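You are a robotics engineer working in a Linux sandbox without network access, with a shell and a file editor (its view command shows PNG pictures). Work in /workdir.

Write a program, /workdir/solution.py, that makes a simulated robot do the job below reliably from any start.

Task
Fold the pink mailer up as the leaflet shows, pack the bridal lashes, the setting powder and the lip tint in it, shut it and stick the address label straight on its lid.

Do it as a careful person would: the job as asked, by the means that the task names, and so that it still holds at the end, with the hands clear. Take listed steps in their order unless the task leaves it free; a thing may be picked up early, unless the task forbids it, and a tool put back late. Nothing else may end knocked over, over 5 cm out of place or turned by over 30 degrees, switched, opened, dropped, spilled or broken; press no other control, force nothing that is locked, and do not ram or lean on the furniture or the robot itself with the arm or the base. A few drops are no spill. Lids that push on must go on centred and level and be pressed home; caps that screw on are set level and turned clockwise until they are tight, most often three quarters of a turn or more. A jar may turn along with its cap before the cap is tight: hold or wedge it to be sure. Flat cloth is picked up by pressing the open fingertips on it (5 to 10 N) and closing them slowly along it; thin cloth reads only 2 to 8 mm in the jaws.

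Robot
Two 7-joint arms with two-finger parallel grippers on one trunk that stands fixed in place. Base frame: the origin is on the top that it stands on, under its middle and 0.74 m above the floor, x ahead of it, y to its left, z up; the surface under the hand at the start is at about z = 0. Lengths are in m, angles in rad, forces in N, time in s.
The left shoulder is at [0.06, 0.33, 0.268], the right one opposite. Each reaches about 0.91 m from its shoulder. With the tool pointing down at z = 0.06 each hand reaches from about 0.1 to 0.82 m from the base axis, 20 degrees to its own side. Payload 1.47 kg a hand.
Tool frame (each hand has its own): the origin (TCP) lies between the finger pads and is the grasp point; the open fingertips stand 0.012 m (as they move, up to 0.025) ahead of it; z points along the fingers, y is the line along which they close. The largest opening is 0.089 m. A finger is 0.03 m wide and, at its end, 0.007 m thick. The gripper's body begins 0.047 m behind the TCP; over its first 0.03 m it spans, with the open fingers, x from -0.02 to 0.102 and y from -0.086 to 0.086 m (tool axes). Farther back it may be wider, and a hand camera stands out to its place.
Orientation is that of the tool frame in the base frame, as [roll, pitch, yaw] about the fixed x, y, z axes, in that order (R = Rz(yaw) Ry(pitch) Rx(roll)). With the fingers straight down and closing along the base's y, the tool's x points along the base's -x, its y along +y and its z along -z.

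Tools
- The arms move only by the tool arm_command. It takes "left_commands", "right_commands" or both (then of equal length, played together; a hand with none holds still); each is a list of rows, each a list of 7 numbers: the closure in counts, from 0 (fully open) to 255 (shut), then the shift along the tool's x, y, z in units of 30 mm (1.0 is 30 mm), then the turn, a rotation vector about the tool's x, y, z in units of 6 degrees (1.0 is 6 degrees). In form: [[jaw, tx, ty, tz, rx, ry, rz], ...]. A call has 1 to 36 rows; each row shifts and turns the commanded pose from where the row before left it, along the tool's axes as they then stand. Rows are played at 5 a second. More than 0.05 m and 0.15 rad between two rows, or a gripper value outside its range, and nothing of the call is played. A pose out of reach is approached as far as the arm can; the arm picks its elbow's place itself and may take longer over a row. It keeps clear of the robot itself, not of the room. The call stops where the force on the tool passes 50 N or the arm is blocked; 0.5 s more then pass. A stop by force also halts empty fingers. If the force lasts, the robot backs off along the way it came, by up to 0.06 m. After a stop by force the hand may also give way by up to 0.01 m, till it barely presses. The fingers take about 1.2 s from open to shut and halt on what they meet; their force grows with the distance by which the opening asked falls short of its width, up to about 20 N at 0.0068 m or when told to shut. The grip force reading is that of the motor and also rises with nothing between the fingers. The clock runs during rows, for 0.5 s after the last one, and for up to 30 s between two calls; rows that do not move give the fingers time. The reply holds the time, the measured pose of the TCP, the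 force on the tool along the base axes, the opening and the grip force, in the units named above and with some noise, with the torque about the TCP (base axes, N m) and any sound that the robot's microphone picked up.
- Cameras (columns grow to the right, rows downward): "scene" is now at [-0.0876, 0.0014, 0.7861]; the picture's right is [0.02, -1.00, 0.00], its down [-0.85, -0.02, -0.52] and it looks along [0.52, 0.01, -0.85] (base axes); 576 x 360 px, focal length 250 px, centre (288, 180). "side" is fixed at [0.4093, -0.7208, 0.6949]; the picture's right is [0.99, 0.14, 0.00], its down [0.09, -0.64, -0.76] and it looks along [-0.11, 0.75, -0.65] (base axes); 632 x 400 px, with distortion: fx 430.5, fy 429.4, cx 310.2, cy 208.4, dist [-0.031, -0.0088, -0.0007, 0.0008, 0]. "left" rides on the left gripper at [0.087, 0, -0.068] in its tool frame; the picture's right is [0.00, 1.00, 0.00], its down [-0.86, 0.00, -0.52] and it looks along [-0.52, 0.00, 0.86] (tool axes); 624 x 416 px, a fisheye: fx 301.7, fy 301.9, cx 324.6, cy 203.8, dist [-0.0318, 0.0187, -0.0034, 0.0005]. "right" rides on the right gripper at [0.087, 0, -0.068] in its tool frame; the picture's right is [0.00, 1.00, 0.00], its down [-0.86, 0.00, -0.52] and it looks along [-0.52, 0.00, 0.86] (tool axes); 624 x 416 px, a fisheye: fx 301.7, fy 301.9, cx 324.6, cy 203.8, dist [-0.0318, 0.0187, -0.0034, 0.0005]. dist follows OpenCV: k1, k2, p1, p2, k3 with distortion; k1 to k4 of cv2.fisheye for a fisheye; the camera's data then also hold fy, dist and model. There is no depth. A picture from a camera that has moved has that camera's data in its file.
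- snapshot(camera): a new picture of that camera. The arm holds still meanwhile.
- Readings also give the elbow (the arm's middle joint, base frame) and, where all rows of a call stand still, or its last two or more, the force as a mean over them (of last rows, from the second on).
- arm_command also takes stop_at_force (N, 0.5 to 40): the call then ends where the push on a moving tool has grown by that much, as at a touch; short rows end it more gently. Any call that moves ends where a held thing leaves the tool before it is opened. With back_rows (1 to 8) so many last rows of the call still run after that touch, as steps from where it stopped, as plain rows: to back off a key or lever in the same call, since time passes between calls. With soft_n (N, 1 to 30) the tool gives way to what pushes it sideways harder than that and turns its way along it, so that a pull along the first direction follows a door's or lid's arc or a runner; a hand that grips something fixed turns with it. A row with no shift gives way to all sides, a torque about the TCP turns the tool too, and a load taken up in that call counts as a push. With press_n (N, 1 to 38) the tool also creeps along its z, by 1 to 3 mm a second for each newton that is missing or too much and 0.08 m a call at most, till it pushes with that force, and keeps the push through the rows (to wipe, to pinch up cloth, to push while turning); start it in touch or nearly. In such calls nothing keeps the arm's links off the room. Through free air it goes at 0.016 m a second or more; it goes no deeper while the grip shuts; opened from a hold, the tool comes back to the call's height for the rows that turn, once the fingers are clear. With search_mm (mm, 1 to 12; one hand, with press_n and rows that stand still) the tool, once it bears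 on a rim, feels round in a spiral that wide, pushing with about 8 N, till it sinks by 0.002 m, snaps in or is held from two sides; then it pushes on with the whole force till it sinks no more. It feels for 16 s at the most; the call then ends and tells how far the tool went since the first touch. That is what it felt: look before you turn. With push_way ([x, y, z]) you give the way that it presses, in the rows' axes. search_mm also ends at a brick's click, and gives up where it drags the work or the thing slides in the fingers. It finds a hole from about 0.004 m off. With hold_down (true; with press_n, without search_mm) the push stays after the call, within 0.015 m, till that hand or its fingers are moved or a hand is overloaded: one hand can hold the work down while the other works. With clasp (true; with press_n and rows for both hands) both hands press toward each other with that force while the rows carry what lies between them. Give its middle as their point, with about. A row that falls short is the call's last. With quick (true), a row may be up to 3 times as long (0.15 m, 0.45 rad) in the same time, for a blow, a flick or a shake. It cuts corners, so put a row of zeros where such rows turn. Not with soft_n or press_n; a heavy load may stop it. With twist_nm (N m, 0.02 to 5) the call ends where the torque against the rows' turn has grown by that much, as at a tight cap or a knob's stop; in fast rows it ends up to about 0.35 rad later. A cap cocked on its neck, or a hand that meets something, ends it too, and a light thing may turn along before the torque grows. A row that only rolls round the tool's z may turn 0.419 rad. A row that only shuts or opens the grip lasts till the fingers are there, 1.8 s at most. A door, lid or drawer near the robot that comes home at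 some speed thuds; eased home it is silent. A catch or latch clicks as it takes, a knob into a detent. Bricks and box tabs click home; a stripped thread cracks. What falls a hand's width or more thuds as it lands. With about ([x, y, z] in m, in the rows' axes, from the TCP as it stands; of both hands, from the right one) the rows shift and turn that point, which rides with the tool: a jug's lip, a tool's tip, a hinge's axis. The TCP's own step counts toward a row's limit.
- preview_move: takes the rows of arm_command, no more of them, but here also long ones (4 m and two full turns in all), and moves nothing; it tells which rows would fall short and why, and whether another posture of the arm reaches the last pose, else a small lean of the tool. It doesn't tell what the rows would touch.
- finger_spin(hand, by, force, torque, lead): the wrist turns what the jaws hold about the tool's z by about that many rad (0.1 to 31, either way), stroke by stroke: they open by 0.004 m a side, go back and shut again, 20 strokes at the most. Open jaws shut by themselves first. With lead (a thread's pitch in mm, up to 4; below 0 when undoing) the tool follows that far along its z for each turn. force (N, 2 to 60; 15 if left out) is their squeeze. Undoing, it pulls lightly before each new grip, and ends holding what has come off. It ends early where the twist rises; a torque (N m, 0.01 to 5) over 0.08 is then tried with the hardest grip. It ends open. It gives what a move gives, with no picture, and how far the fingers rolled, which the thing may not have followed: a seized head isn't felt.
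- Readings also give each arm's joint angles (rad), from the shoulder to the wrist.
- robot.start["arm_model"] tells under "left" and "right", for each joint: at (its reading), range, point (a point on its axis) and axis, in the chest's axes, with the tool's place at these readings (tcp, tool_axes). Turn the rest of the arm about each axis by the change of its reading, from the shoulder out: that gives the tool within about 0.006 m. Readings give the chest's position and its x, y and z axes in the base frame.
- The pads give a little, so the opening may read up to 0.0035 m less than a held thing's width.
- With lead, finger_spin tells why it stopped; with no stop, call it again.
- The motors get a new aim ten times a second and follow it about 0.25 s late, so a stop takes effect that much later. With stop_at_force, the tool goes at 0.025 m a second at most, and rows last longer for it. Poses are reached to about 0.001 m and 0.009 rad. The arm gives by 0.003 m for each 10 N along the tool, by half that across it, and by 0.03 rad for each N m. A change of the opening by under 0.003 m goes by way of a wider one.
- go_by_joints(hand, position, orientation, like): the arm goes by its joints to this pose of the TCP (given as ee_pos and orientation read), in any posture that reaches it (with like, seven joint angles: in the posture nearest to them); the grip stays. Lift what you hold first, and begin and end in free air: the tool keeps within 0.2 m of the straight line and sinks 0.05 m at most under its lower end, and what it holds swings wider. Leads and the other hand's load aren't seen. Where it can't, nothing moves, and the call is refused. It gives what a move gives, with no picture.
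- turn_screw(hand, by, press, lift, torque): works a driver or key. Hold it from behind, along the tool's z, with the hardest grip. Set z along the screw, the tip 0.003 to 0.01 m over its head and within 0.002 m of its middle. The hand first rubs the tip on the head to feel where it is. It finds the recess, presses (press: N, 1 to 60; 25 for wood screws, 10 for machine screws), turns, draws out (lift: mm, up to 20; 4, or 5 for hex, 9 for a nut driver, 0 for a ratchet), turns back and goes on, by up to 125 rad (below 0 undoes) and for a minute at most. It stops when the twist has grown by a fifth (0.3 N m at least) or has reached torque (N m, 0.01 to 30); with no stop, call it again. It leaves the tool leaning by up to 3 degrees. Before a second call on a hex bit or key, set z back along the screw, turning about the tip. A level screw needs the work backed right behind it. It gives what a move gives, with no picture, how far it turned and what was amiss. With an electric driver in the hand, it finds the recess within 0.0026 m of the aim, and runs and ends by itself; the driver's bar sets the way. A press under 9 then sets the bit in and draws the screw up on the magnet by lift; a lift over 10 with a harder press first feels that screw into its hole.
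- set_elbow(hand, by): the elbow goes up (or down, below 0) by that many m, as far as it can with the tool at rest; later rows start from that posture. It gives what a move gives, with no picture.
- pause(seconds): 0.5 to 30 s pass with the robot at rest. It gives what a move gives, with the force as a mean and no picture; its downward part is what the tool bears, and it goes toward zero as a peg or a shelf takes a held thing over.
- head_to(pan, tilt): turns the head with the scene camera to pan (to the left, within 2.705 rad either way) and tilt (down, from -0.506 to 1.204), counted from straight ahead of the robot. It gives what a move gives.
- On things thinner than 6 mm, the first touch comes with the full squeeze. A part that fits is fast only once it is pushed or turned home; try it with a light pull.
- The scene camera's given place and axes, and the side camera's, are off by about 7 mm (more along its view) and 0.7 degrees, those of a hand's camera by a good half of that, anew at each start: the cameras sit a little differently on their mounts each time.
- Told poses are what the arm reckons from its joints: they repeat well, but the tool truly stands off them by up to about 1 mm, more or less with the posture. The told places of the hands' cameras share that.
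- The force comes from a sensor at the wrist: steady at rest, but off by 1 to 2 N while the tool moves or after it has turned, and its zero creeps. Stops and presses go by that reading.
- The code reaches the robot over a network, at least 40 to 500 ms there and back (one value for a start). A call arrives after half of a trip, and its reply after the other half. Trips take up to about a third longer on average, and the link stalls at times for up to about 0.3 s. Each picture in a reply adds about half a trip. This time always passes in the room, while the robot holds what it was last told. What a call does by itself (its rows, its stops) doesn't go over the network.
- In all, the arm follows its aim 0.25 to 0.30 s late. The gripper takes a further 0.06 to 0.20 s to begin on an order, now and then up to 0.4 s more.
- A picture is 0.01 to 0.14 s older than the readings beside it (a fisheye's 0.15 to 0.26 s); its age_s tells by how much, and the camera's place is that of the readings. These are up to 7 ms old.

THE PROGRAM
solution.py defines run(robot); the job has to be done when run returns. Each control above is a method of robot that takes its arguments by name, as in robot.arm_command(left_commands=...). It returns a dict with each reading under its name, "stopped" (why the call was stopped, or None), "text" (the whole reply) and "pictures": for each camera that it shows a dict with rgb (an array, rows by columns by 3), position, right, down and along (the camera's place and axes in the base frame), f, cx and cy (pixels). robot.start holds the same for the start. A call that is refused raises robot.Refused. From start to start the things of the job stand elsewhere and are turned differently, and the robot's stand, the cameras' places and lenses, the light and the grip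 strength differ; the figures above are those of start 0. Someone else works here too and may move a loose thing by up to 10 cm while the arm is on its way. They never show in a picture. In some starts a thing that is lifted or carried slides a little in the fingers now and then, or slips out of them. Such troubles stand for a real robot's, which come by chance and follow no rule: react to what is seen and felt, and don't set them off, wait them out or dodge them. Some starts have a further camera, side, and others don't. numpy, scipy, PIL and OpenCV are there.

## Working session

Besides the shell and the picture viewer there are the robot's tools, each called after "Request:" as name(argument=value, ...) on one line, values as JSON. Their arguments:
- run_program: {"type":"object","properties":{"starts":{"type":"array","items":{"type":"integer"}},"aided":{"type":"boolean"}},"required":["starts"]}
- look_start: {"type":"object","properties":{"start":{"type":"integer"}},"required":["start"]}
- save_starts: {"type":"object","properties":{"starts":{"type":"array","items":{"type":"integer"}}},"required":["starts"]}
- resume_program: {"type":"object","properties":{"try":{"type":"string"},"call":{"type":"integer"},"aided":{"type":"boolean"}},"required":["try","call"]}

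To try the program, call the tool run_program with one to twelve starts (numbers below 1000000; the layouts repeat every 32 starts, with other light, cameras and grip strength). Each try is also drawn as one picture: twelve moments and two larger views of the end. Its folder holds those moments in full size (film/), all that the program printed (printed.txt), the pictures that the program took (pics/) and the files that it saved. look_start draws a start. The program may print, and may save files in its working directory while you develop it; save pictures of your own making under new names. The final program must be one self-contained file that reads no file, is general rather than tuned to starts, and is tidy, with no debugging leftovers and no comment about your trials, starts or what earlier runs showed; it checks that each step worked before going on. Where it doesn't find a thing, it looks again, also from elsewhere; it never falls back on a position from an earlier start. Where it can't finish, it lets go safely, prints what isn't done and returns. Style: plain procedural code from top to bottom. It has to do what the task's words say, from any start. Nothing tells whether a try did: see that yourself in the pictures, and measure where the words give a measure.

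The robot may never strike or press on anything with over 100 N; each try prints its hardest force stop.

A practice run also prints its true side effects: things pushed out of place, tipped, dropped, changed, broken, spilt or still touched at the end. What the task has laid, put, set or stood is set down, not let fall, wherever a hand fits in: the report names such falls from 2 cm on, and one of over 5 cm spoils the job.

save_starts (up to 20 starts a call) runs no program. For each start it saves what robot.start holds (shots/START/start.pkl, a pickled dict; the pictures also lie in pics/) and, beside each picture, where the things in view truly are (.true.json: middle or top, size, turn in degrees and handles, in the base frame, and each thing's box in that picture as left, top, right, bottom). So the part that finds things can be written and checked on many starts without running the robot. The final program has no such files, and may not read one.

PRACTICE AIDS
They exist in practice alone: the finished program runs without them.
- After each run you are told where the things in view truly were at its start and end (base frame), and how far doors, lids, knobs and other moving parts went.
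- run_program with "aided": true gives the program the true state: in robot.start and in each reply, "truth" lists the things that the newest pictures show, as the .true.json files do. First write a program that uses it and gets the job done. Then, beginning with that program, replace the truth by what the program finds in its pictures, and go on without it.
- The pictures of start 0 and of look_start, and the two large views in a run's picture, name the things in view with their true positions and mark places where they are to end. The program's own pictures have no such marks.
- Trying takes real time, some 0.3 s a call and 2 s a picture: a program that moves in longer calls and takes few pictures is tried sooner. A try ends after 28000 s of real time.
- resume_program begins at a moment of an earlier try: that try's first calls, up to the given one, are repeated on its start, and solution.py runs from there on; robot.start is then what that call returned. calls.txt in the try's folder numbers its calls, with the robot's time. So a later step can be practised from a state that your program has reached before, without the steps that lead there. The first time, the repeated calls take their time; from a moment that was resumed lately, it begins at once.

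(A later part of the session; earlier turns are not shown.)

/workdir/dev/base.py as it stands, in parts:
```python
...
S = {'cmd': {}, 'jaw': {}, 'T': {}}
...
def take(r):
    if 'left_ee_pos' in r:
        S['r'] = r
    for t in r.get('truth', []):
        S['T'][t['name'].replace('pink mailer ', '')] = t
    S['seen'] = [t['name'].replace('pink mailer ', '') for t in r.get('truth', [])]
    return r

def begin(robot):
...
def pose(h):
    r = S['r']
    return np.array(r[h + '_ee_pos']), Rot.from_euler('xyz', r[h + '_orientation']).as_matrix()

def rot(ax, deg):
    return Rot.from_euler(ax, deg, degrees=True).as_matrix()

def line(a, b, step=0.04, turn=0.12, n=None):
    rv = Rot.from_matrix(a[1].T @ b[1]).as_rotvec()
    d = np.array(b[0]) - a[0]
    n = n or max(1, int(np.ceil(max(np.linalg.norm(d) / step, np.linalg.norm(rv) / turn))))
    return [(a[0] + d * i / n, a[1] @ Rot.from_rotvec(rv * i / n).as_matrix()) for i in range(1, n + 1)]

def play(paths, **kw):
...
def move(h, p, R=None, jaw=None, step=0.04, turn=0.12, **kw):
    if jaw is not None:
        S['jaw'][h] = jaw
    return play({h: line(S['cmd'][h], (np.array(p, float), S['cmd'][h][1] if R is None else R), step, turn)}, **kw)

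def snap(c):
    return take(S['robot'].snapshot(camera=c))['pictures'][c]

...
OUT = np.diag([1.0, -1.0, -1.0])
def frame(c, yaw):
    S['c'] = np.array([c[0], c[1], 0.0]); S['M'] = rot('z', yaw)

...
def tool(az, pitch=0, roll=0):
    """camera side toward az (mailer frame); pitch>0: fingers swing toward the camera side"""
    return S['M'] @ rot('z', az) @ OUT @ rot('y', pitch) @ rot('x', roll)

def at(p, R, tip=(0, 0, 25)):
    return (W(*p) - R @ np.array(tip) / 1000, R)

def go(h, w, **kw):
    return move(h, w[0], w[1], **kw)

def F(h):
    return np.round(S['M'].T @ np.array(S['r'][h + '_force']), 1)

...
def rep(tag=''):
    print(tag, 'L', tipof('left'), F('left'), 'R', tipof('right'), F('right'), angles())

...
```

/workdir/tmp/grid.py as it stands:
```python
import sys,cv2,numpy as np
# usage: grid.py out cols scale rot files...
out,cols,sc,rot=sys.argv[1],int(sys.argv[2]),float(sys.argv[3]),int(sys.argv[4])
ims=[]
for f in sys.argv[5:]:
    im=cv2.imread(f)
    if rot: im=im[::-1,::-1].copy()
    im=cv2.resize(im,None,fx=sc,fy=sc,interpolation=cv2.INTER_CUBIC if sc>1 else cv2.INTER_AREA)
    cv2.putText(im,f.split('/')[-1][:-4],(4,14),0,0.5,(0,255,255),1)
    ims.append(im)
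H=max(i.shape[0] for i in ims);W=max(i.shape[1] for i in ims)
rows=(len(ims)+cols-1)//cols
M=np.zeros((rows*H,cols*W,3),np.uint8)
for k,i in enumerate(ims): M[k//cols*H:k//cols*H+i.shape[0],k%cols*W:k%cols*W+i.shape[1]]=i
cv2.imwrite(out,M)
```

```bash
cd /workdir && ls && cat dev/base.py && ls dev runs tmp
```

```text
dev
pics
runs
shots
solution.py
start0
tmp
import numpy as np
import cv2
from scipy.spatial.transform import Rotation as Rot
np.set_printoptions(suppress=True, precision=4, linewidth=170)

S = {'cmd': {}, 'jaw': {}, 'T': {}}
HANDS = ('left', 'right')

def take(r):
    if 'left_ee_pos' in r:
        S['r'] = r
    for t in r.get('truth', []):
        S['T'][t['name'].replace('pink mailer ', '')] = t
    S['seen'] = [t['name'].replace('pink mailer ', '') for t in r.get('truth', [])]
    return r

def begin(robot):
    S['robot'] = robot
    take(robot.start)
    if 'r' not in S:
        take(robot.pause(seconds=0.5))
    for h in HANDS:
        S['cmd'][h] = pose(h)
        S['jaw'][h] = 255 * (1 - S['r'][h + '_opening'] / 0.0888) if S['r'][h + '_grasp_force'] < 5 else 255

def pose(h):
    r = S['r']
    return np.array(r[h + '_ee_pos']), Rot.from_euler('xyz', r[h + '_orientation']).as_matrix()

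def rot(ax, deg):
    return Rot.from_euler(ax, deg, degrees=True).as_matrix()

def line(a, b, step=0.04, turn=0.12, n=None):
    rv = Rot.from_matrix(a[1].T @ b[1]).as_rotvec()
    d = np.array(b[0]) - a[0]
    n = n or max(1, int(np.ceil(max(np.linalg.norm(d) / step, np.linalg.norm(rv) / turn))))
    return [(a[0] + d * i / n, a[1] @ Rot.from_rotvec(rv * i / n).as_matrix()) for i in range(1, n + 1)]

def play(paths, **kw):
    n = max(len(p) for p in paths.values())
    for i in range(0, n, 36):
        args = {}
        for h, path in paths.items():
            rows = []
            for k in range(i, min(n, i + 36)):
                w = path[min(k, len(path) - 1)]
                p0, R0 = S['cmd'][h]
                if len(w) > 2:
                    S['jaw'][h] = w[2]
                rows.append([float(np.clip(S['jaw'][h], 0, 255))] + (R0.T @ (w[0] - p0) / 0.03).tolist() + (np.degrees(Rot.from_matrix(R0.T @ w[1]).as_rotvec()) / 6).tolist())
                S['cmd'][h] = (np.array(w[0]), w[1])
            args[h + '_commands'] = rows
        r = take(S['robot'].arm_command(**args, **kw))
        odd = [l for l in r['text'].split('\n') if not l.startswith(('time_s', 'left_', 'right_', 'chest', 'head')) and 'joints allow' not in l and not l.startswith('stops so far')]
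        if odd and not kw.get('stop_at_force'):
            print('   !', ' | '.join(odd)[:400])
        if r['stopped'] or 'out of reach' in r['text'] or 'press_n' in kw or 'soft_n' in kw:
            for h in paths:
                S['cmd'][h] = pose(h)
            break
    return r

def move(h, p, R=None, jaw=None, step=0.04, turn=0.12, **kw):
    if jaw is not None:
        S['jaw'][h] = jaw
    return play({h: line(S['cmd'][h], (np.array(p, float), S['cmd'][h][1] if R is None else R), step, turn)}, **kw)

def snap(c):
    return take(S['robot'].snapshot(camera=c))['pictures'][c]

def angles():
    return ' '.join(f"{''.join(w[0] for w in n.split())}={S['T'][n]['now']:.0f}" for n in sorted(S['seen']) if abs(S['T'][n].get('now', 0)) > 0.6) + f" c={S['T']['pink mailer']['centre']} yaw={S['T']['pink mailer']['yaw']} tilt={S['T']['pink mailer']['tilt']}"

DOWN = np.diag([-1.0, 1.0, -1.0])
OUT = np.diag([1.0, -1.0, -1.0])

def frame(c, yaw):
    S['c'] = np.array([c[0], c[1], 0.0]); S['M'] = rot('z', yaw)

def W(x, y, z):
    return S['c'] + S['M'] @ np.array([x, y, z]) / 1000

def tool(az, pitch=0, roll=0):
    """camera side toward az (mailer frame); pitch>0: fingers swing toward the camera side"""
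    return S['M'] @ rot('z', az) @ OUT @ rot('y', pitch) @ rot('x', roll)

def at(p, R, tip=(0, 0, 25)):
    return (W(*p) - R @ np.array(tip) / 1000, R)

def go(h, w, **kw):
    return move(h, w[0], w[1], **kw)

def F(h):
    return np.round(S['M'].T @ np.array(S['r'][h + '_force']), 1)

def tipof(h, tip=(0, 0, 25)):
    p, R = pose(h)
    return np.round(S['M'].T @ (p + R @ np.array(tip) / 1000 - S['c']) * 1000, 1)

def rep(tag=''):
    print(tag, 'L', tipof('left'), F('left'), 'R', tipof('right'), F('right'), angles())

def resync(dz=0.015):
    play({h: line(S['cmd'][h], (S['cmd'][h][0] + [0, 0, dz], S['cmd'][h][1]), n=2) for h in HANDS})
    take(S['robot'].pause(seconds=0.5))
    for h in HANDS:
        S['cmd'][h] = pose(h)
dev:
base.py
e1.py

runs:
003_start6
004_start6
005_start0
006_start0
007_start0
008_start0
009_start0
010_start0
011_start0
012_start0
013_start0
014_start0
015_start0

tmp:
a.png
b.png
grid.py
m0.png
m1.png
mont.py
t.py
```

View /workdir/start0/pics/000_scene.png

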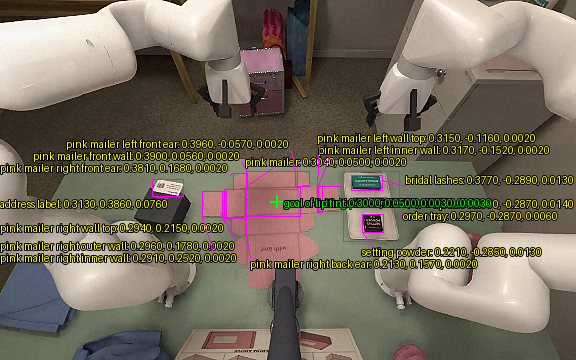

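View /workdir/start0/pics/000_side.png

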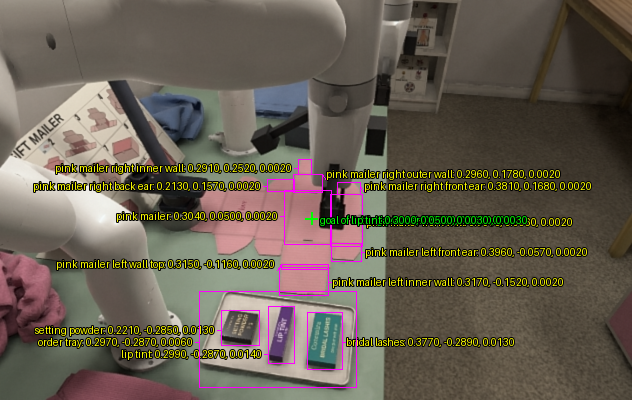

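```bash
cd /workdir && cat tmp/t.py | head -40; ls runs/*/pics | head -80; cat start0/pics/000_left.json; python3 -c "
import json
for t in json.load(open('shots/0/pics/000_scene.true.json'))[:30]: print(t)
" 2>&1 | cut -c1-330 | head -40
```

```text
import pickle,numpy as np,cv2,json,glob
acc={}
for s in range(32):
    T={}
    for f in glob.glob(f'shots/{s}/pics/*.true.json'):
        for t in json.load(open(f))['things']: T[t['name']]=t
    m=T['pink mailer'];c=np.array(m['centre']);a=np.radians(m['yaw'])
    # refine the yaw
    num=[(0,1e-4)];
    for n,off in (('right inner wall',0),('left inner wall',np.pi),('right wall top',0),('left wall top',np.pi),('right outer wall',0),('left outer wall',np.pi),('front wall',-np.pi/2),('back wall',np.pi/2),('lid',np.pi/2),('tuck flap',np.pi/2)):
        if 'pink mailer '+n in T:
            d=np.array(T['pink mailer '+n]['centre'])-c
            e=(np.arctan2(d[1],d[0])-off-a+np.pi)%(2*np.pi)-np.pi
            num.append((e,d@d))
    num=np.array(num);a+=(num[:,0]*num[:,1]).sum()/num[:,1].sum()
    R=np.array([[np.cos(a),np.sin(a),0],[-np.sin(a),np.cos(a),0],[0,0,1]])
    c[2]=0
    for n,t in T.items():
        if 'pivot' in t:
            acc.setdefault(n,[]).append(np.r_[R@(np.array(t['pivot'])-c),R@(np.array(t['centre'])-c),R@(np.array(t.get('handles',[c])[0])-c)])
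    print(s,np.round(c[:2],3),round(np.degrees(a),1),[ (n[:6],np.round(R@(np.array(T[n]['centre'])-c),3)[:2].tolist(),round((T[n]['yaw']-np.degrees(a)+180)%360-180)) for n in ('address label','lip tint','leaflet','label feeder') if n in T], T.get('label feeder',{}).get('size'))
np.set_printoptions(suppress=True,precision=1,linewidth=150)
for n in sorted(acc): print(n.ljust(32),np.mean(acc[n],0)*1000)
runs/003_start6/pics:
000_left.json
000_left.png
000_right.json
000_right.png
000_scene.json
000_scene.png
000_side.json
000_side.png

runs/004_start6/pics:
000_left.json
000_left.png
000_right.json
000_right.png
000_scene.json
000_scene.png
000_side.json
000_side.png
002_right.json
002_right.png
004_right.json
004_right.png
007_right.json
007_right.png
009_right.json
009_right.png
011_right.json
011_right.png
013_right.json
013_right.png
016_right.json
016_right.png
018_right.json
018_right.png
020_right.json
020_right.png
022_right.json
022_right.png
025_right.json
025_right.png

runs/005_start0/pics:
000_left.json
000_left.png
000_right.json
000_right.png
000_scene.json
000_scene.png
000_side.json
000_side.png
004_right.json
004_right.png
006_right.json
006_right.png
008_right.json
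008_right.png
011_right.json
011_right.png
019_right.json
019_right.png
023_right.json
023_right.png
028_right.json
028_right.png
032_right.json
032_right.png
036_right.json
036_right.png
037_scene.json
037_scene.png
038_side.json
038_side.png

runs/006_start0/pics:
000_left.json
000_left.png
000_right.json
000_right.png
000_scene.json
{"position": [0.3535, 0.1436, 0.3601], "right": [-0.0002, 1.0, -0.0012], "down": [0.8553, 0.0008, 0.5181], "along": [0.5181, -0.0009, -0.8553], "f": 301.7, "cx": 324.6, "cy": 203.8, "fy": 301.9, "dist": [-0.0318, 0.0187, -0.0034, 0.0005], "model": "fisheye", "age_s": 0.175}Traceback (most recent call last):
  File "<string>", line 3, in <module>
    for t in json.load(open('shots/0/pics/000_scene.true.json'))[:30]: print(t)
             ~~~~~~~~~~~~~~~~~~~~~~~~~~~~~~~~~~~~~~~~~~~~~~~~~~~^^^^^
KeyError: slice(None, 30, None)
```

```bash
cd /workdir && cat > dev/vis.py <<'EOF'
import numpy as np, cv2, json, glob, pickle
def project(cam, P):
    d = np.asarray(P, float) - cam['position']
    x, y, z = d @ np.array(cam['right']), d @ np.array(cam['down']), d @ np.array(cam['along'])
    if cam.get('model') == 'fisheye':
        r = np.hypot(x, y) + 1e-12
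        t = np.arctan2(r, z); k = cam['dist']
        s = t * (1 + k[0]*t**2 + k[1]*t**4 + k[2]*t**6 + k[3]*t**8) / r
        u, v = x*s, y*s
    else:
        z = np.maximum(z, 1e-3); u, v = x/z, y/z
        if 'dist' in cam:
            k1,k2,p1,p2,k3 = cam['dist']; r2 = np.minimum(u*u+v*v, 2); g = 1+k1*r2+k2*r2**2+k3*r2**3
            u, v = u*g+2*p1*u*v+p2*(r2+2*u*u), v*g+p1*(r2+2*v*v)+2*p2*u*v
    return np.stack([cam['f']*u+cam['cx'], cam.get('fy', cam['f'])*v+cam['cy']], -1)
def load(path):
    cam = json.load(open(path.replace('.png', '.json'))); cam['rgb'] = cv2.imread(path)[..., ::-1].copy(); return cam
def truth(s):
    T = {}
    for f in glob.glob(f'/workdir/shots/{s}/pics/*.true.json'):
        for t in json.load(open(f))['things']: T[t['name']] = t
    return T
def rect(cam, c, yaw, xr, yr, z, px):
    a = np.radians(yaw)
    X, Y = np.meshgrid(np.arange(xr[0], xr[1], 1/px), np.arange(yr[1], yr[0], -1/px))
    P = np.stack([c[0]+(X*np.cos(a)-Y*np.sin(a))/1000, c[1]+(X*np.sin(a)+Y*np.cos(a))/1000, X*0+z/1000], -1)
    uv = project(cam, P).astype(np.float32)
    return cv2.remap(cam['rgb'], uv[..., 0], uv[..., 1], cv2.INTER_CUBIC)
EOF
cat > tmp/r.py <<'EOF'
import sys; sys.path.insert(0,'dev')
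from vis import *
ims=[]
for s in range(32):
    T=truth(s); m=T['pink mailer']
    for h in ('left','right'):
        cam=load(f'shots/{s}/pics/000_{h}.png')
        a=np.radians(m['yaw']); lid=np.array(m['centre'])+0.12*np.array([-np.sin(a),np.cos(a),0])
        uv=project(cam,lid)
        print(s,h,np.round(uv),round(np.linalg.norm(lid-cam['position']),2)) if 100<uv[0]<520 and 100<uv[1]<320 else None
EOF
python3 tmp/r.py; python3 -c "
import json
for t in json.load(open('shots/0/pics/000_scene.true.json'))['things']: 
    if 'ear' not in t['name'] and 'left' not in t['name']: print(t)
" | cut -c1-420
```

```text
{'name': 'pink mailer', 'centre': [0.304, 0.05, 0.002], 'size': [0.186, 0.103, 0.003], 'yaw': 94.0, 'tilt': 0, 'foot_top_z': [0.0, 0.003], 'box': [245, 187, 300, 216]}
{'name': 'bridal lashes', 'centre': [0.377, -0.289, 0.013], 'size': [0.1, 0.05, 0.017], 'yaw': 89.0, 'tilt': 0, 'foot_top_z': [0.004, 0.021], 'box': [351, 175, 382, 190]}
{'name': 'pink mailer inside', 'top': [0.3, 0.05, 0.003], 'size': [0.142, 0.076], 'yaw': 94.0}
{'name': 'setting powder', 'centre': [0.221, -0.285, 0.013], 'size': [0.056, 0.056, 0.017], 'yaw': 89.0, 'tilt': 0, 'foot_top_z': [0.004, 0.021], 'box': [362, 214, 383, 232]}
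{'name': 'lip tint', 'centre': [0.299, -0.287, 0.014], 'size': [0.105, 0.024, 0.019], 'yaw': 89.0, 'tilt': 0, 'foot_top_z': [0.004, 0.023], 'box': [353, 197, 386, 206]}
{'name': 'address label', 'centre': [0.313, 0.386, 0.076], 'size': [0.089, 0.044, 0.0], 'yaw': 79.0, 'tilt': 0, 'foot_top_z': [0.075, 0.076], 'box': [152, 179, 183, 196]}
{'name': 'pink mailer front wall', 'centre': [0.39, 0.056, 0.002], 'moves': 'turns', 'axis': [0.06, -1.0, 0.0], 'pivot': [0.356, 0.053, 0.002], 'now': 0.0, 'shut_open': [90.0, 0.0], 'box': [246, 171, 297, 189]}
{'name': 'pink mailer right outer wall', 'centre': [0.296, 0.178, 0.002], 'moves': 'turns', 'axis': [1.0, 0.06, 0.0], 'pivot': [0.298, 0.143, 0.002], 'now': -0.0, 'shut_open': [90.0, 0.0], 'box': [224, 189, 246, 218]}
{'name': 'order tray', 'centre': [0.297, -0.287, 0.006], 'size': [0.16, 0.26, 0.011], 'yaw': 89.0, 'tilt': 0, 'foot_top_z': [0.0, 0.011], 'box': [343, 171, 399, 241]}
{'name': 'pink mailer right wall top', 'centre': [0.294, 0.215, 0.002], 'moves': 'turns', 'axis': [1.0, 0.06, 0.0], 'pivot': [0.294, 0.212, 0.002], 'now': -0.0, 'shut_open': [90.0, 0.0], 'box': [222, 191, 226, 216]}
{'name': 'pink mailer right inner wall', 'centre': [0.291, 0.252, 0.002], 'handles': [[0.29, 0.279, 0.002]], 'moves': 'turns', 'axis': [1.0, 0.06, 0.0], 'pivot': [0.293, 0.219, 0.002], 'now': -0.0, 'shut_open': [90.0, 0.0], 'box': [202, 191, 224, 217]}
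```

```bash
cd /workdir && cat >> dev/base.py <<'EOF'

SH = {'left': np.array([0.06, 0.33, 0]), 'right': np.array([0.06, -0.33, 0])}

def split(h, w):
    """twist (rad, camera side from the radial direction) and lean (rotvec) of a pose"""
    z = w[1][:, 2]
    ax = np.cross([0, 0, -1.0], z)
    lean = ax / (np.linalg.norm(ax) + 1e-12) * np.arccos(np.clip(-z[2], -1, 1))
    x = Rot.from_rotvec(-lean).apply(w[1][:, 0])
    d = w[0] - 0.3 * z - SH[h]
    rad = np.arctan2(d[1], d[0])
    return rad + (np.arctan2(x[1], x[0]) - rad + np.pi) % (2 * np.pi) - np.pi, lean

def route(h, w, top=0.2, start=None):
    a = start or S['cmd'][h]
    ta, la = split(h, a); tb, lb = split(h, w)
    pa = np.r_[a[0][:2], max(top, a[0][2])]; pb = np.r_[w[0][:2], max(top, w[0][2])]
    path = line(a, (pa, a[1]), 0.045) if pa[2] > a[0][2] + 1e-4 else []
    n = max(1, int(np.ceil(max(np.linalg.norm(pb - pa) / 0.048, (abs(tb - ta) + 0.5 * np.linalg.norm(lb - la)) / 0.14, np.hypot(tb - ta, np.linalg.norm(lb - la)) / 0.125))))
    for i in range(1, n + 1):
        s = i / n
        path.append((pa + (pb - pa) * s, Rot.from_rotvec(la + (lb - la) * s).as_matrix() @ rot('z', np.degrees(ta + (tb - ta) * s)) @ OUT))
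    if pb[2] > w[0][2] + 1e-4:
        path += line(path[-1], w, 0.045)
    return path

def travel(h, w, top=0.2, jaw=None):
    if jaw is not None:
        S['jaw'][h] = jaw
    return play({h: route(h, w, top)})

def J(o):
    return 255 * (1 - o / 88.8)

def ahead(o):
    return 55 * np.cos(np.arcsin((o / 2 - 9) / 55)) - 29.3

def eye(p, az, pitch=31):
    R = tool(az, pitch)
    return at(p, R, (87, 0, -68))
EOF
cat > dev/e1.py <<'EOF'

def run(robot):
    begin(robot)
    frame((0.304, 0.05), 93.7)
    travel('left', eye((0, 60, 300), 90)); snap('left')
    travel('left', eye((80, 150, 170), 90), top=0.1); snap('left')
    travel('left', eye((150, 20, 170), 90), top=0.1); snap('left')
    travel('left', eye((335, 0, 220), 90), top=0.15); snap('left')
    travel('left', eye((235, -35, 190), 180, -15), top=0.14); snap('left')
    print(S['T']['address label'], S['T'].get('label feeder'))
EOF
cat dev/base.py dev/e1.py > solution.py
```

```text
(no output)
```

Request:
run_program(starts=[0], aided=true)

```text
start 0: the program ran to its end; ended at 29 s after 12 calls; force stops 0; side effects: none; picture: runs/016_start0/film.png
truly, at the start (base frame, m): pink mailer middle [0.304, 0.05, 0.002], turned 94.0 degrees; bridal lashes middle [0.377, -0.289, 0.013], turned 89.0 degrees; pink mailer inside top [0.3, 0.05, 0.003], turned 94.0 degrees; setting powder middle [0.221, -0.285, 0.013], turned 89.0 degrees; lip tint middle [0.299, -0.287, 0.014], turned 89.0 degrees; address label middle [0.313, 0.386, 0.076], turned 79.0 degrees; pink mailer right front ear middle [0.381, 0.168, 0.002], turned to -0.0 degrees (shut 90.0, open 0.0); pink mailer front wall middle [0.39, 0.056, 0.002], turned to 0.0 degrees (shut 90.0, open 0.0); pink mailer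 right outer wall middle [0.296, 0.178, 0.002], turned to -0.0 degrees (shut 90.0, open 0.0); order tray middle [0.297, -0.287, 0.006], turned 89.0 degrees; pink mailer right wall top middle [0.294, 0.215, 0.002], turned to -0.0 degrees (shut 90.0, open 0.0); pink mailer left inner wall middle [0.317, -0.152, 0.002], turned to -0.0 degrees (shut 90.0, open 0.0); pink mailer right inner wall middle [0.291, 0.252, 0.002], turned to -0.0 degrees (shut 90.0, open 0.0); pink mailer left front ear middle [0.396, -0.057, 0.002], turned to -0.0 degrees (shut 90.0, open 0.0); pink mailer left wall top middle [0.315, -0.116, 0.002], turned to -0.0 degrees (shut 90.0, open 0.0); pink mailer right back ear middle [0.213, 0.157, 0.002], turned to 0.0 degrees (shut 90.0, open 0.0)
truly, at the end (base frame, m): pink mailer middle [0.304, 0.05, 0.002], turned 94.0 degrees; bridal lashes middle [0.377, -0.289, 0.013], turned 89.0 degrees; pink mailer inside top [0.3, 0.05, 0.003], turned 94.0 degrees; setting powder middle [0.221, -0.285, 0.013], turned 89.0 degrees; lip tint middle [0.299, -0.287, 0.014], turned 89.0 degrees; address label middle [0.313, 0.386, 0.076], turned 79.0 degrees; label feeder middle [0.253, 0.397, 0.038], turned 79.0 degrees; pink mailer right inner wall middle [0.291, 0.252, 0.002], turned to -0.0 degrees (shut 90.0, open 0.0); pink mailer right wall top middle [0.294, 0.215, 0.002], turned to -0.0 degrees (shut 90.0, open 0.0); pink mailer right outer wall middle [0.296, 0.178, 0.002], turned to -0.0 degrees (shut 90.0, open 0.0); pink mailer right front ear middle [0.381, 0.168, 0.002], turned to -0.0 degrees (shut 90.0, open 0.0); pink mailer right back ear middle [0.213, 0.157, 0.002], turned to 0.0 degrees (shut 90.0, open 0.0); order tray middle [0.297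, -0.287, 0.006], turned 89.0 degrees; pink mailer right lid wing middle [0.128, 0.146, 0.002], turned to 0.0 degrees (shut 90.0, open 0.0); pink mailer left inner wall middle [0.317, -0.152, 0.002], turned to -0.0 degrees (shut 90.0, open 0.0); pink mailer left wall top middle [0.315, -0.116, 0.002], turned to -0.0 degrees (shut 90.0, open 0.0)
truly, parts that move: pink mailer right front ear turns from 90 (shut) to 0 (open) degrees: -0 at the start, -0 to -0 on the way, -0 at the end; pink mailer front wall turns from 90 (shut) to 0 (open) degrees: 0 at the start, 0 to 0 on the way, 0 at the end; pink mailer right outer wall turns from 90 (shut) to 0 (open) degrees: -0 at the start, -0 to -0 on the way, -0 at the end; pink mailer right wall top turns from 90 (shut) to 0 (open) degrees: -0 at the start, -0 to -0 on the way, -0 at the end; pink mailer left inner wall turns from 90 (shut) to 0 (open) degrees: -0 at the start, -0 to -0 on the way, -0 at the end; pink mailer right inner wall turns from 90 (shut) to 0 (open) degrees: -0 at the start, -0 to -0 on the way, -0 at the end; pink mailer left front ear turns from 90 (shut) to 0 (open) degrees: -0 at the start, -0 to -0 on the way, -0 at the end; pink mailer left wall top turns from 90 (shut) to 0 (open) degrees: -0 at the start, -0 to -0 on the way, -0 at the end
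{'name': 'address label', 'centre': [0.313, 0.386, 0.076], 'size': [0.089, 0.044, 0.0], 'yaw': 79.0, 'tilt': 0, 'foot_top_z': [0.075, 0.076]} {'name': 'label feeder', 'centre': [0.253, 0.397, 0.038], 'size': [0.12, 0.118, 0.075], 'yaw': 79.0, 'tilt': 0, 'foot_top_z': [0.0, 0.075]}
```

```bash
cd /workdir && ls runs/016_start0/pics/*left.png && python3 tmp/grid.py tmp/a.png 2 1 0 $(ls runs/016_start0/pics/*left.png | tail -5)
```

```text
runs/016_start0/pics/000_left.png
runs/016_start0/pics/002_left.png
runs/016_start0/pics/004_left.png
runs/016_start0/pics/007_left.png
runs/016_start0/pics/011_left.png
runs/016_start0/pics/015_left.png
```

View /workdir/tmp/a.png

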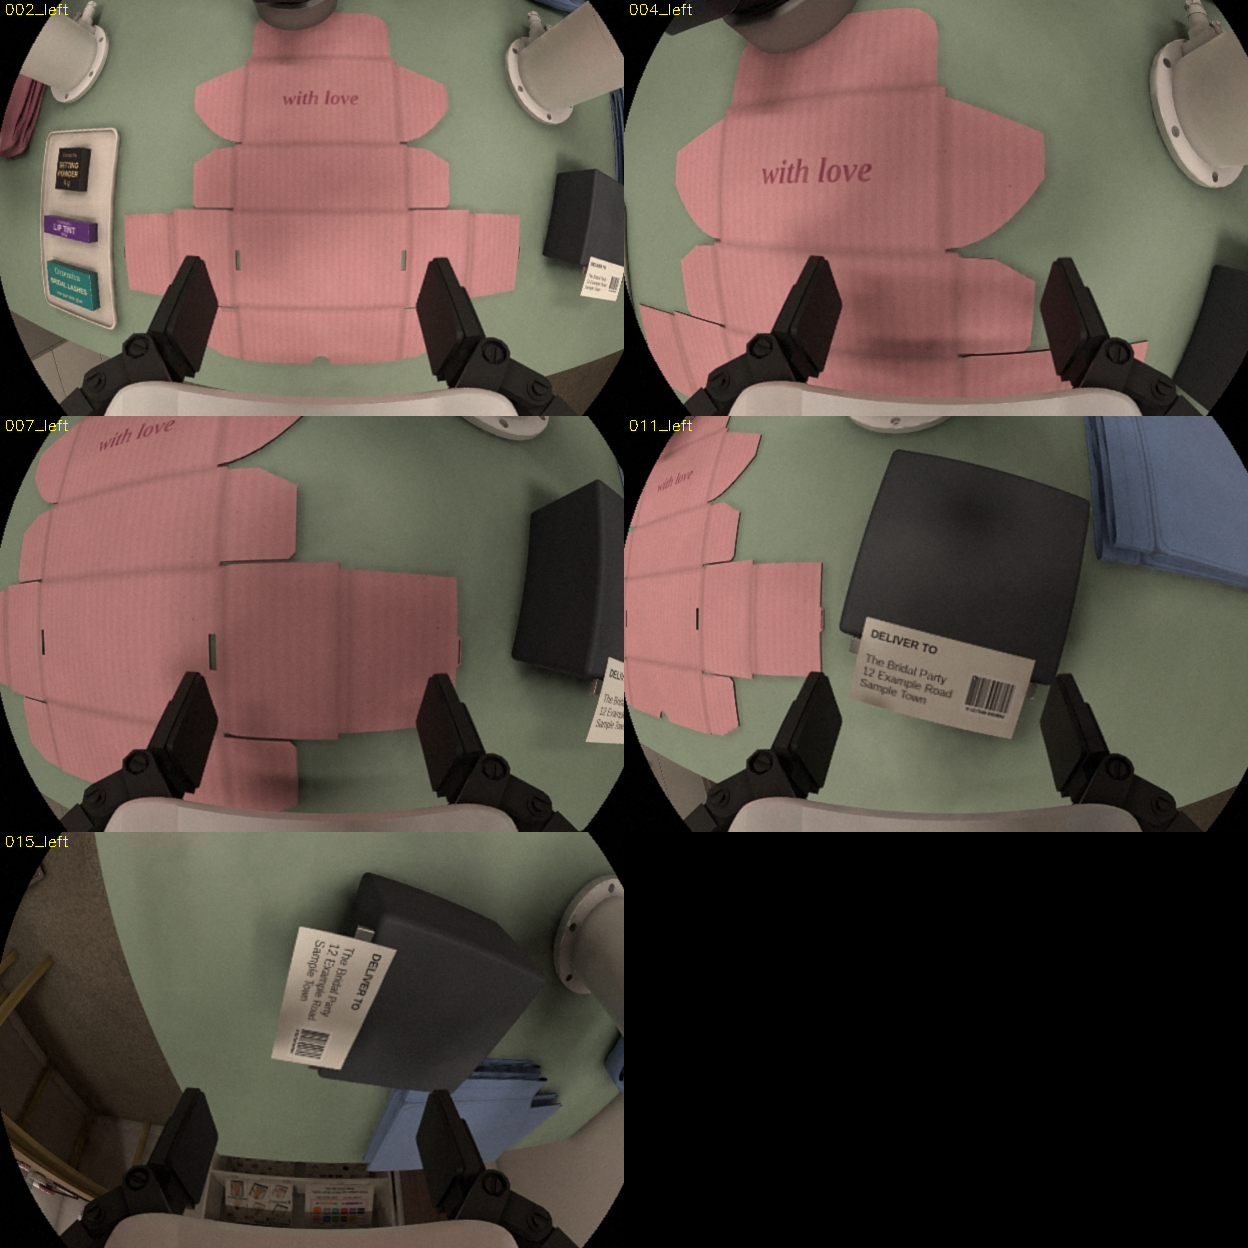

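```bash
cd /workdir && cat > tmp/r.py <<'EOF'
import sys; sys.path.insert(0,'dev')
from vis import *
def g(f,xr,yr,px=4):
    im=rect(load(f),(0.304,0.05),93.7,xr,yr,3,px)[...,::-1].copy()
    for x in range(int(np.ceil(xr[0]/10))*10,xr[1],10):
        for y in range(int(np.ceil(yr[0]/10))*10,yr[1],10):
            cv2.circle(im,(int((x-xr[0])*px),int((yr[1]-y)*px)),2 if x%50==0 and y%50==0 else 1,(255,255,255) if x%50==0 or y%50==0 else (0,0,0),-1)
            if x%50==0 and y%50==0: cv2.putText(im,f'{x},{y}',(int((x-xr[0])*px)+3,int((yr[1]-y)*px)-3),0,0.4,(0,255,255),1)
    return im
a=g('runs/016_start0/pics/004_left.png',(20,160),(40,295))
b=g('runs/016_start0/pics/007_left.png',(70,250),(-125,130))
cv2.imwrite('tmp/a.png',np.hstack([a,b]))
EOF
python3 tmp/r.py
```

```text
(no output)
```

View /workdir/tmp/a.png

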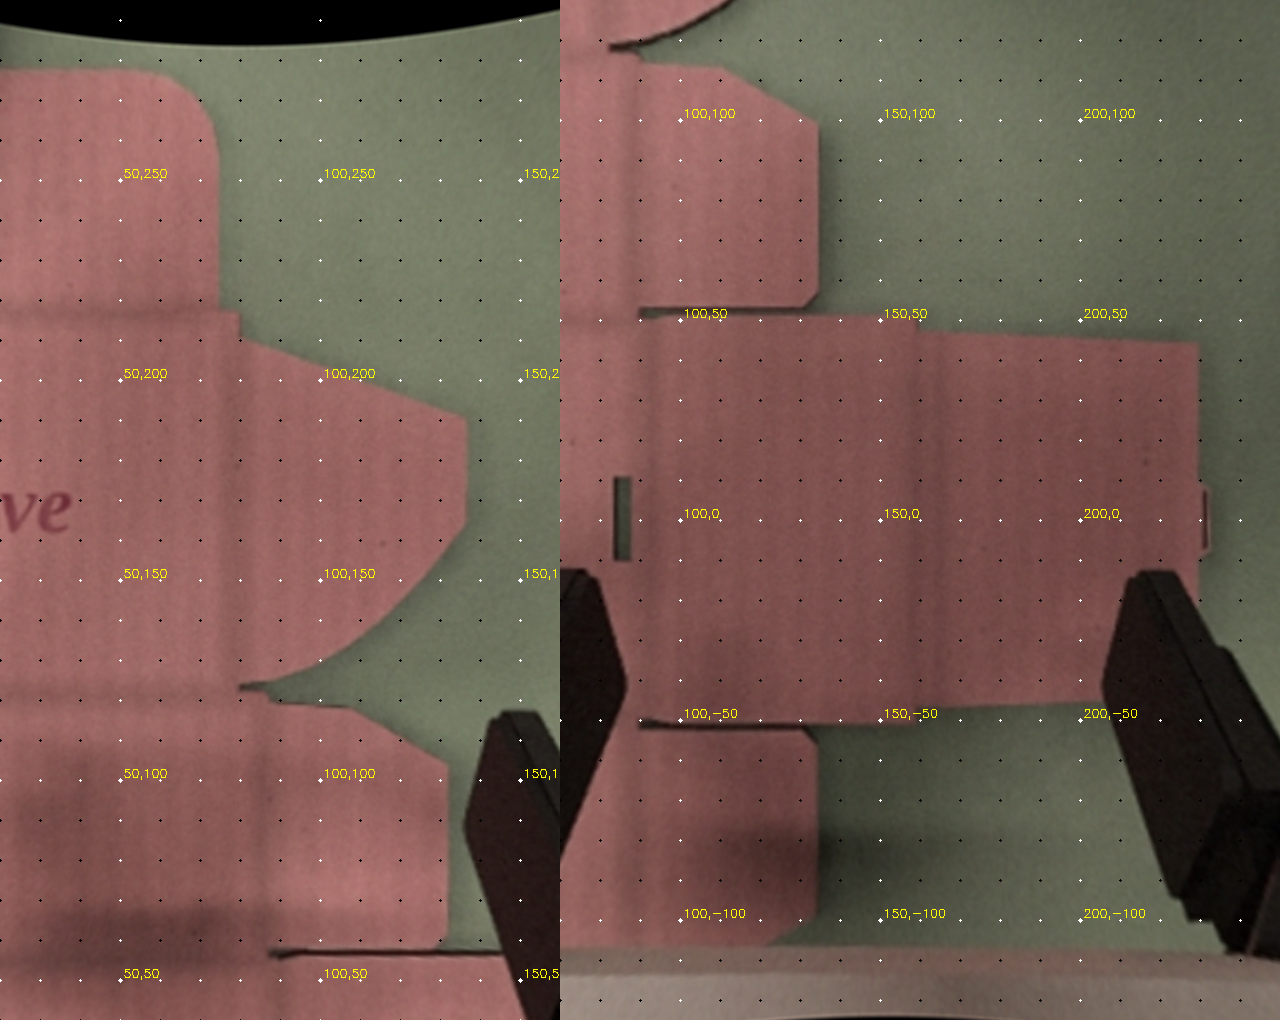

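```bash
cd /workdir
cat >> dev/base.py <<'EOF'

def rv(axis, deg):
    return Rot.from_rotvec(np.radians(deg) * np.array(axis, float)).as_matrix()

def touch(h, d, force=5, step=0.002):
    p, R = S['cmd'][h]
    r = move(h, p + S['M'] @ np.array(d) / 1000, step=step, stop_at_force=force)
    if not r['stopped']:
        print('no touch', h, d)
    return r['stopped']

def shift(h, d, step=0.04, **kw):
    return move(h, S['cmd'][h][0] + S['M'] @ np.array(d) / 1000, step=step, **kw)

def wait(t):
    take(S['robot'].pause(seconds=t))
EOF
cat > dev/e1.py <<'EOF'

def walker(h, mid, az, o, sa, crease, axis):
    """touch table and edge; returns pose function. sa: tool-y sign of the first finger"""
    s = o / 2 + 2.3; t = ahead(o)
    n = np.array([np.cos(np.radians(az)), np.sin(np.radians(az)), 0])
    R0 = rot('z', az) @ OUT
    mid = np.array([mid[0], mid[1], 0.0]); crease = np.array(crease, float)
    off = np.zeros(3)
    def w(alpha, lap, roll, yaw, press, pitch=0):
        Rf = rv(axis, alpha)
        R = Rf @ R0 @ rot('y', -(alpha + pitch)) @ rot('z', sa * yaw) @ rot('x', -sa * roll)
        p = crease + Rf @ (mid - n * (press - s * np.sin(np.radians(abs(yaw)))) - crease) + off
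        return at(p, S['M'] @ R, (-16, 0, t - lap))
    a = w(0, 0, 0, 3, -6)
    travel(h, (a[0] + [0, 0, 0.006], a[1]), 0.12, J(o))
    touch(h, (0, 0, -10))
    off[2] = (pose(h)[0][2] - a[0][2]) * 1000 + 0.4
    go(h, w(0, 0, 0, 3, -5))
    touch(h, -12 * n, 4, 0.001)
    gap = (S['M'].T @ (pose(h)[0] - w(0, 0, 0, 3, 0)[0])) @ n * 1000
    print('z', off[2], 'gap', gap, F(h))
    mid += n * gap
    return w, s

def run(robot):
    begin(robot)
    frame((0.304, 0.05), 93.7)
    travel('left', eye((0, 60, 300), 90)); wait(0.5); snap('left')
    travel('left', at((-15, -42, 12), tool(0, 0, 45)), 0.12, 255)
    touch('left', (0, 0, -15)); rep('hold')
    shift('left', (0, 0, -8)); rep('press')
    w, s = walker('right', (-111.5, 202), 108.7, 36, -1, (0, 51.5, 1.5), (1, 0, 0))
    P = 2.5
    def step(tag, rows):
        play({'right': rows}); rep(tag)
    step('pre', [w(0, 0, 0, 3, P)])
    step('roll', [w(0, -s * np.tan(np.radians(r)), r, 3, P) for r in (4, 8, 12)])
    snap('right')
    lap = 2 * s * np.sin(np.radians(12))
    step('yaw', [w(0, -s * np.tan(np.radians(12)), 12, y, P) for y in (0, -3)])
    a0 = np.degrees(lap / 150)
    step('back', [w(a0 + i, lap - s * np.tan(np.radians(12 - 4 * i)), 12 - 4 * i, -3, P) for i in (1, 2, 3)])
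    snap('right'); snap('side')
    step('30', [w(a, lap, 0, 0, P) for a in np.arange(10, 31, 5)])
    step('60', [w(a, lap, 0, 0, P + 1) for a in np.arange(35, 61, 5)])
    snap('right'); snap('side')
    step('90', [w(a, lap + (a - 60) / 3, 0, 0, P + 1) for a in np.arange(65, 91, 5)])
    step('120', [w(a, lap + 10 - (a - 90) / 30 * (lap + 10), 0, 0, (a - 90) / 30 * 22) for a in np.arange(95, 121, 5)])
    step('135', [w(a, 0, 0, 0, 22) for a in np.arange(125, 136, 5)])
    snap('right'); snap('side')
EOF
python3 - <<'EOF'
exec(open('/workdir/dev/base.py').read())
frame((0,0),0)
print(tool(0,0,45)[:,2], (rot('z',108.7)@OUT)[:,1], (rot('z',108.7)@OUT@rot('y',-30))[:,2])
R=rot('z',108.7)@OUT
for sa in(1,-1): print(sa, R@np.array([0,sa*20,0]), R@rot('z',sa*3)@np.array([0,sa*20,0]),R@rot('x',-sa*12)@np.array([0,sa*20,0]))
EOF
```

```text
[ 0.      0.7071 -0.7071] [0.9472 0.3206 0.    ] [ 0.1603 -0.4736 -0.866 ]
1 [18.9442  6.4123  0.    ] [19.2538  5.412   0.    ] [18.5302  6.2721  4.1582]
-1 [-18.9442  -6.4123   0.    ] [-18.5827  -7.3949   0.    ] [-18.5302  -6.2721   4.1582]
```

```bash
cd /workdir && sed -i "s/108.7, 36, -1,/108.7, 36, 1,/" dev/e1.py && cat dev/base.py dev/e1.py > solution.py
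```

```text
(no output)
```

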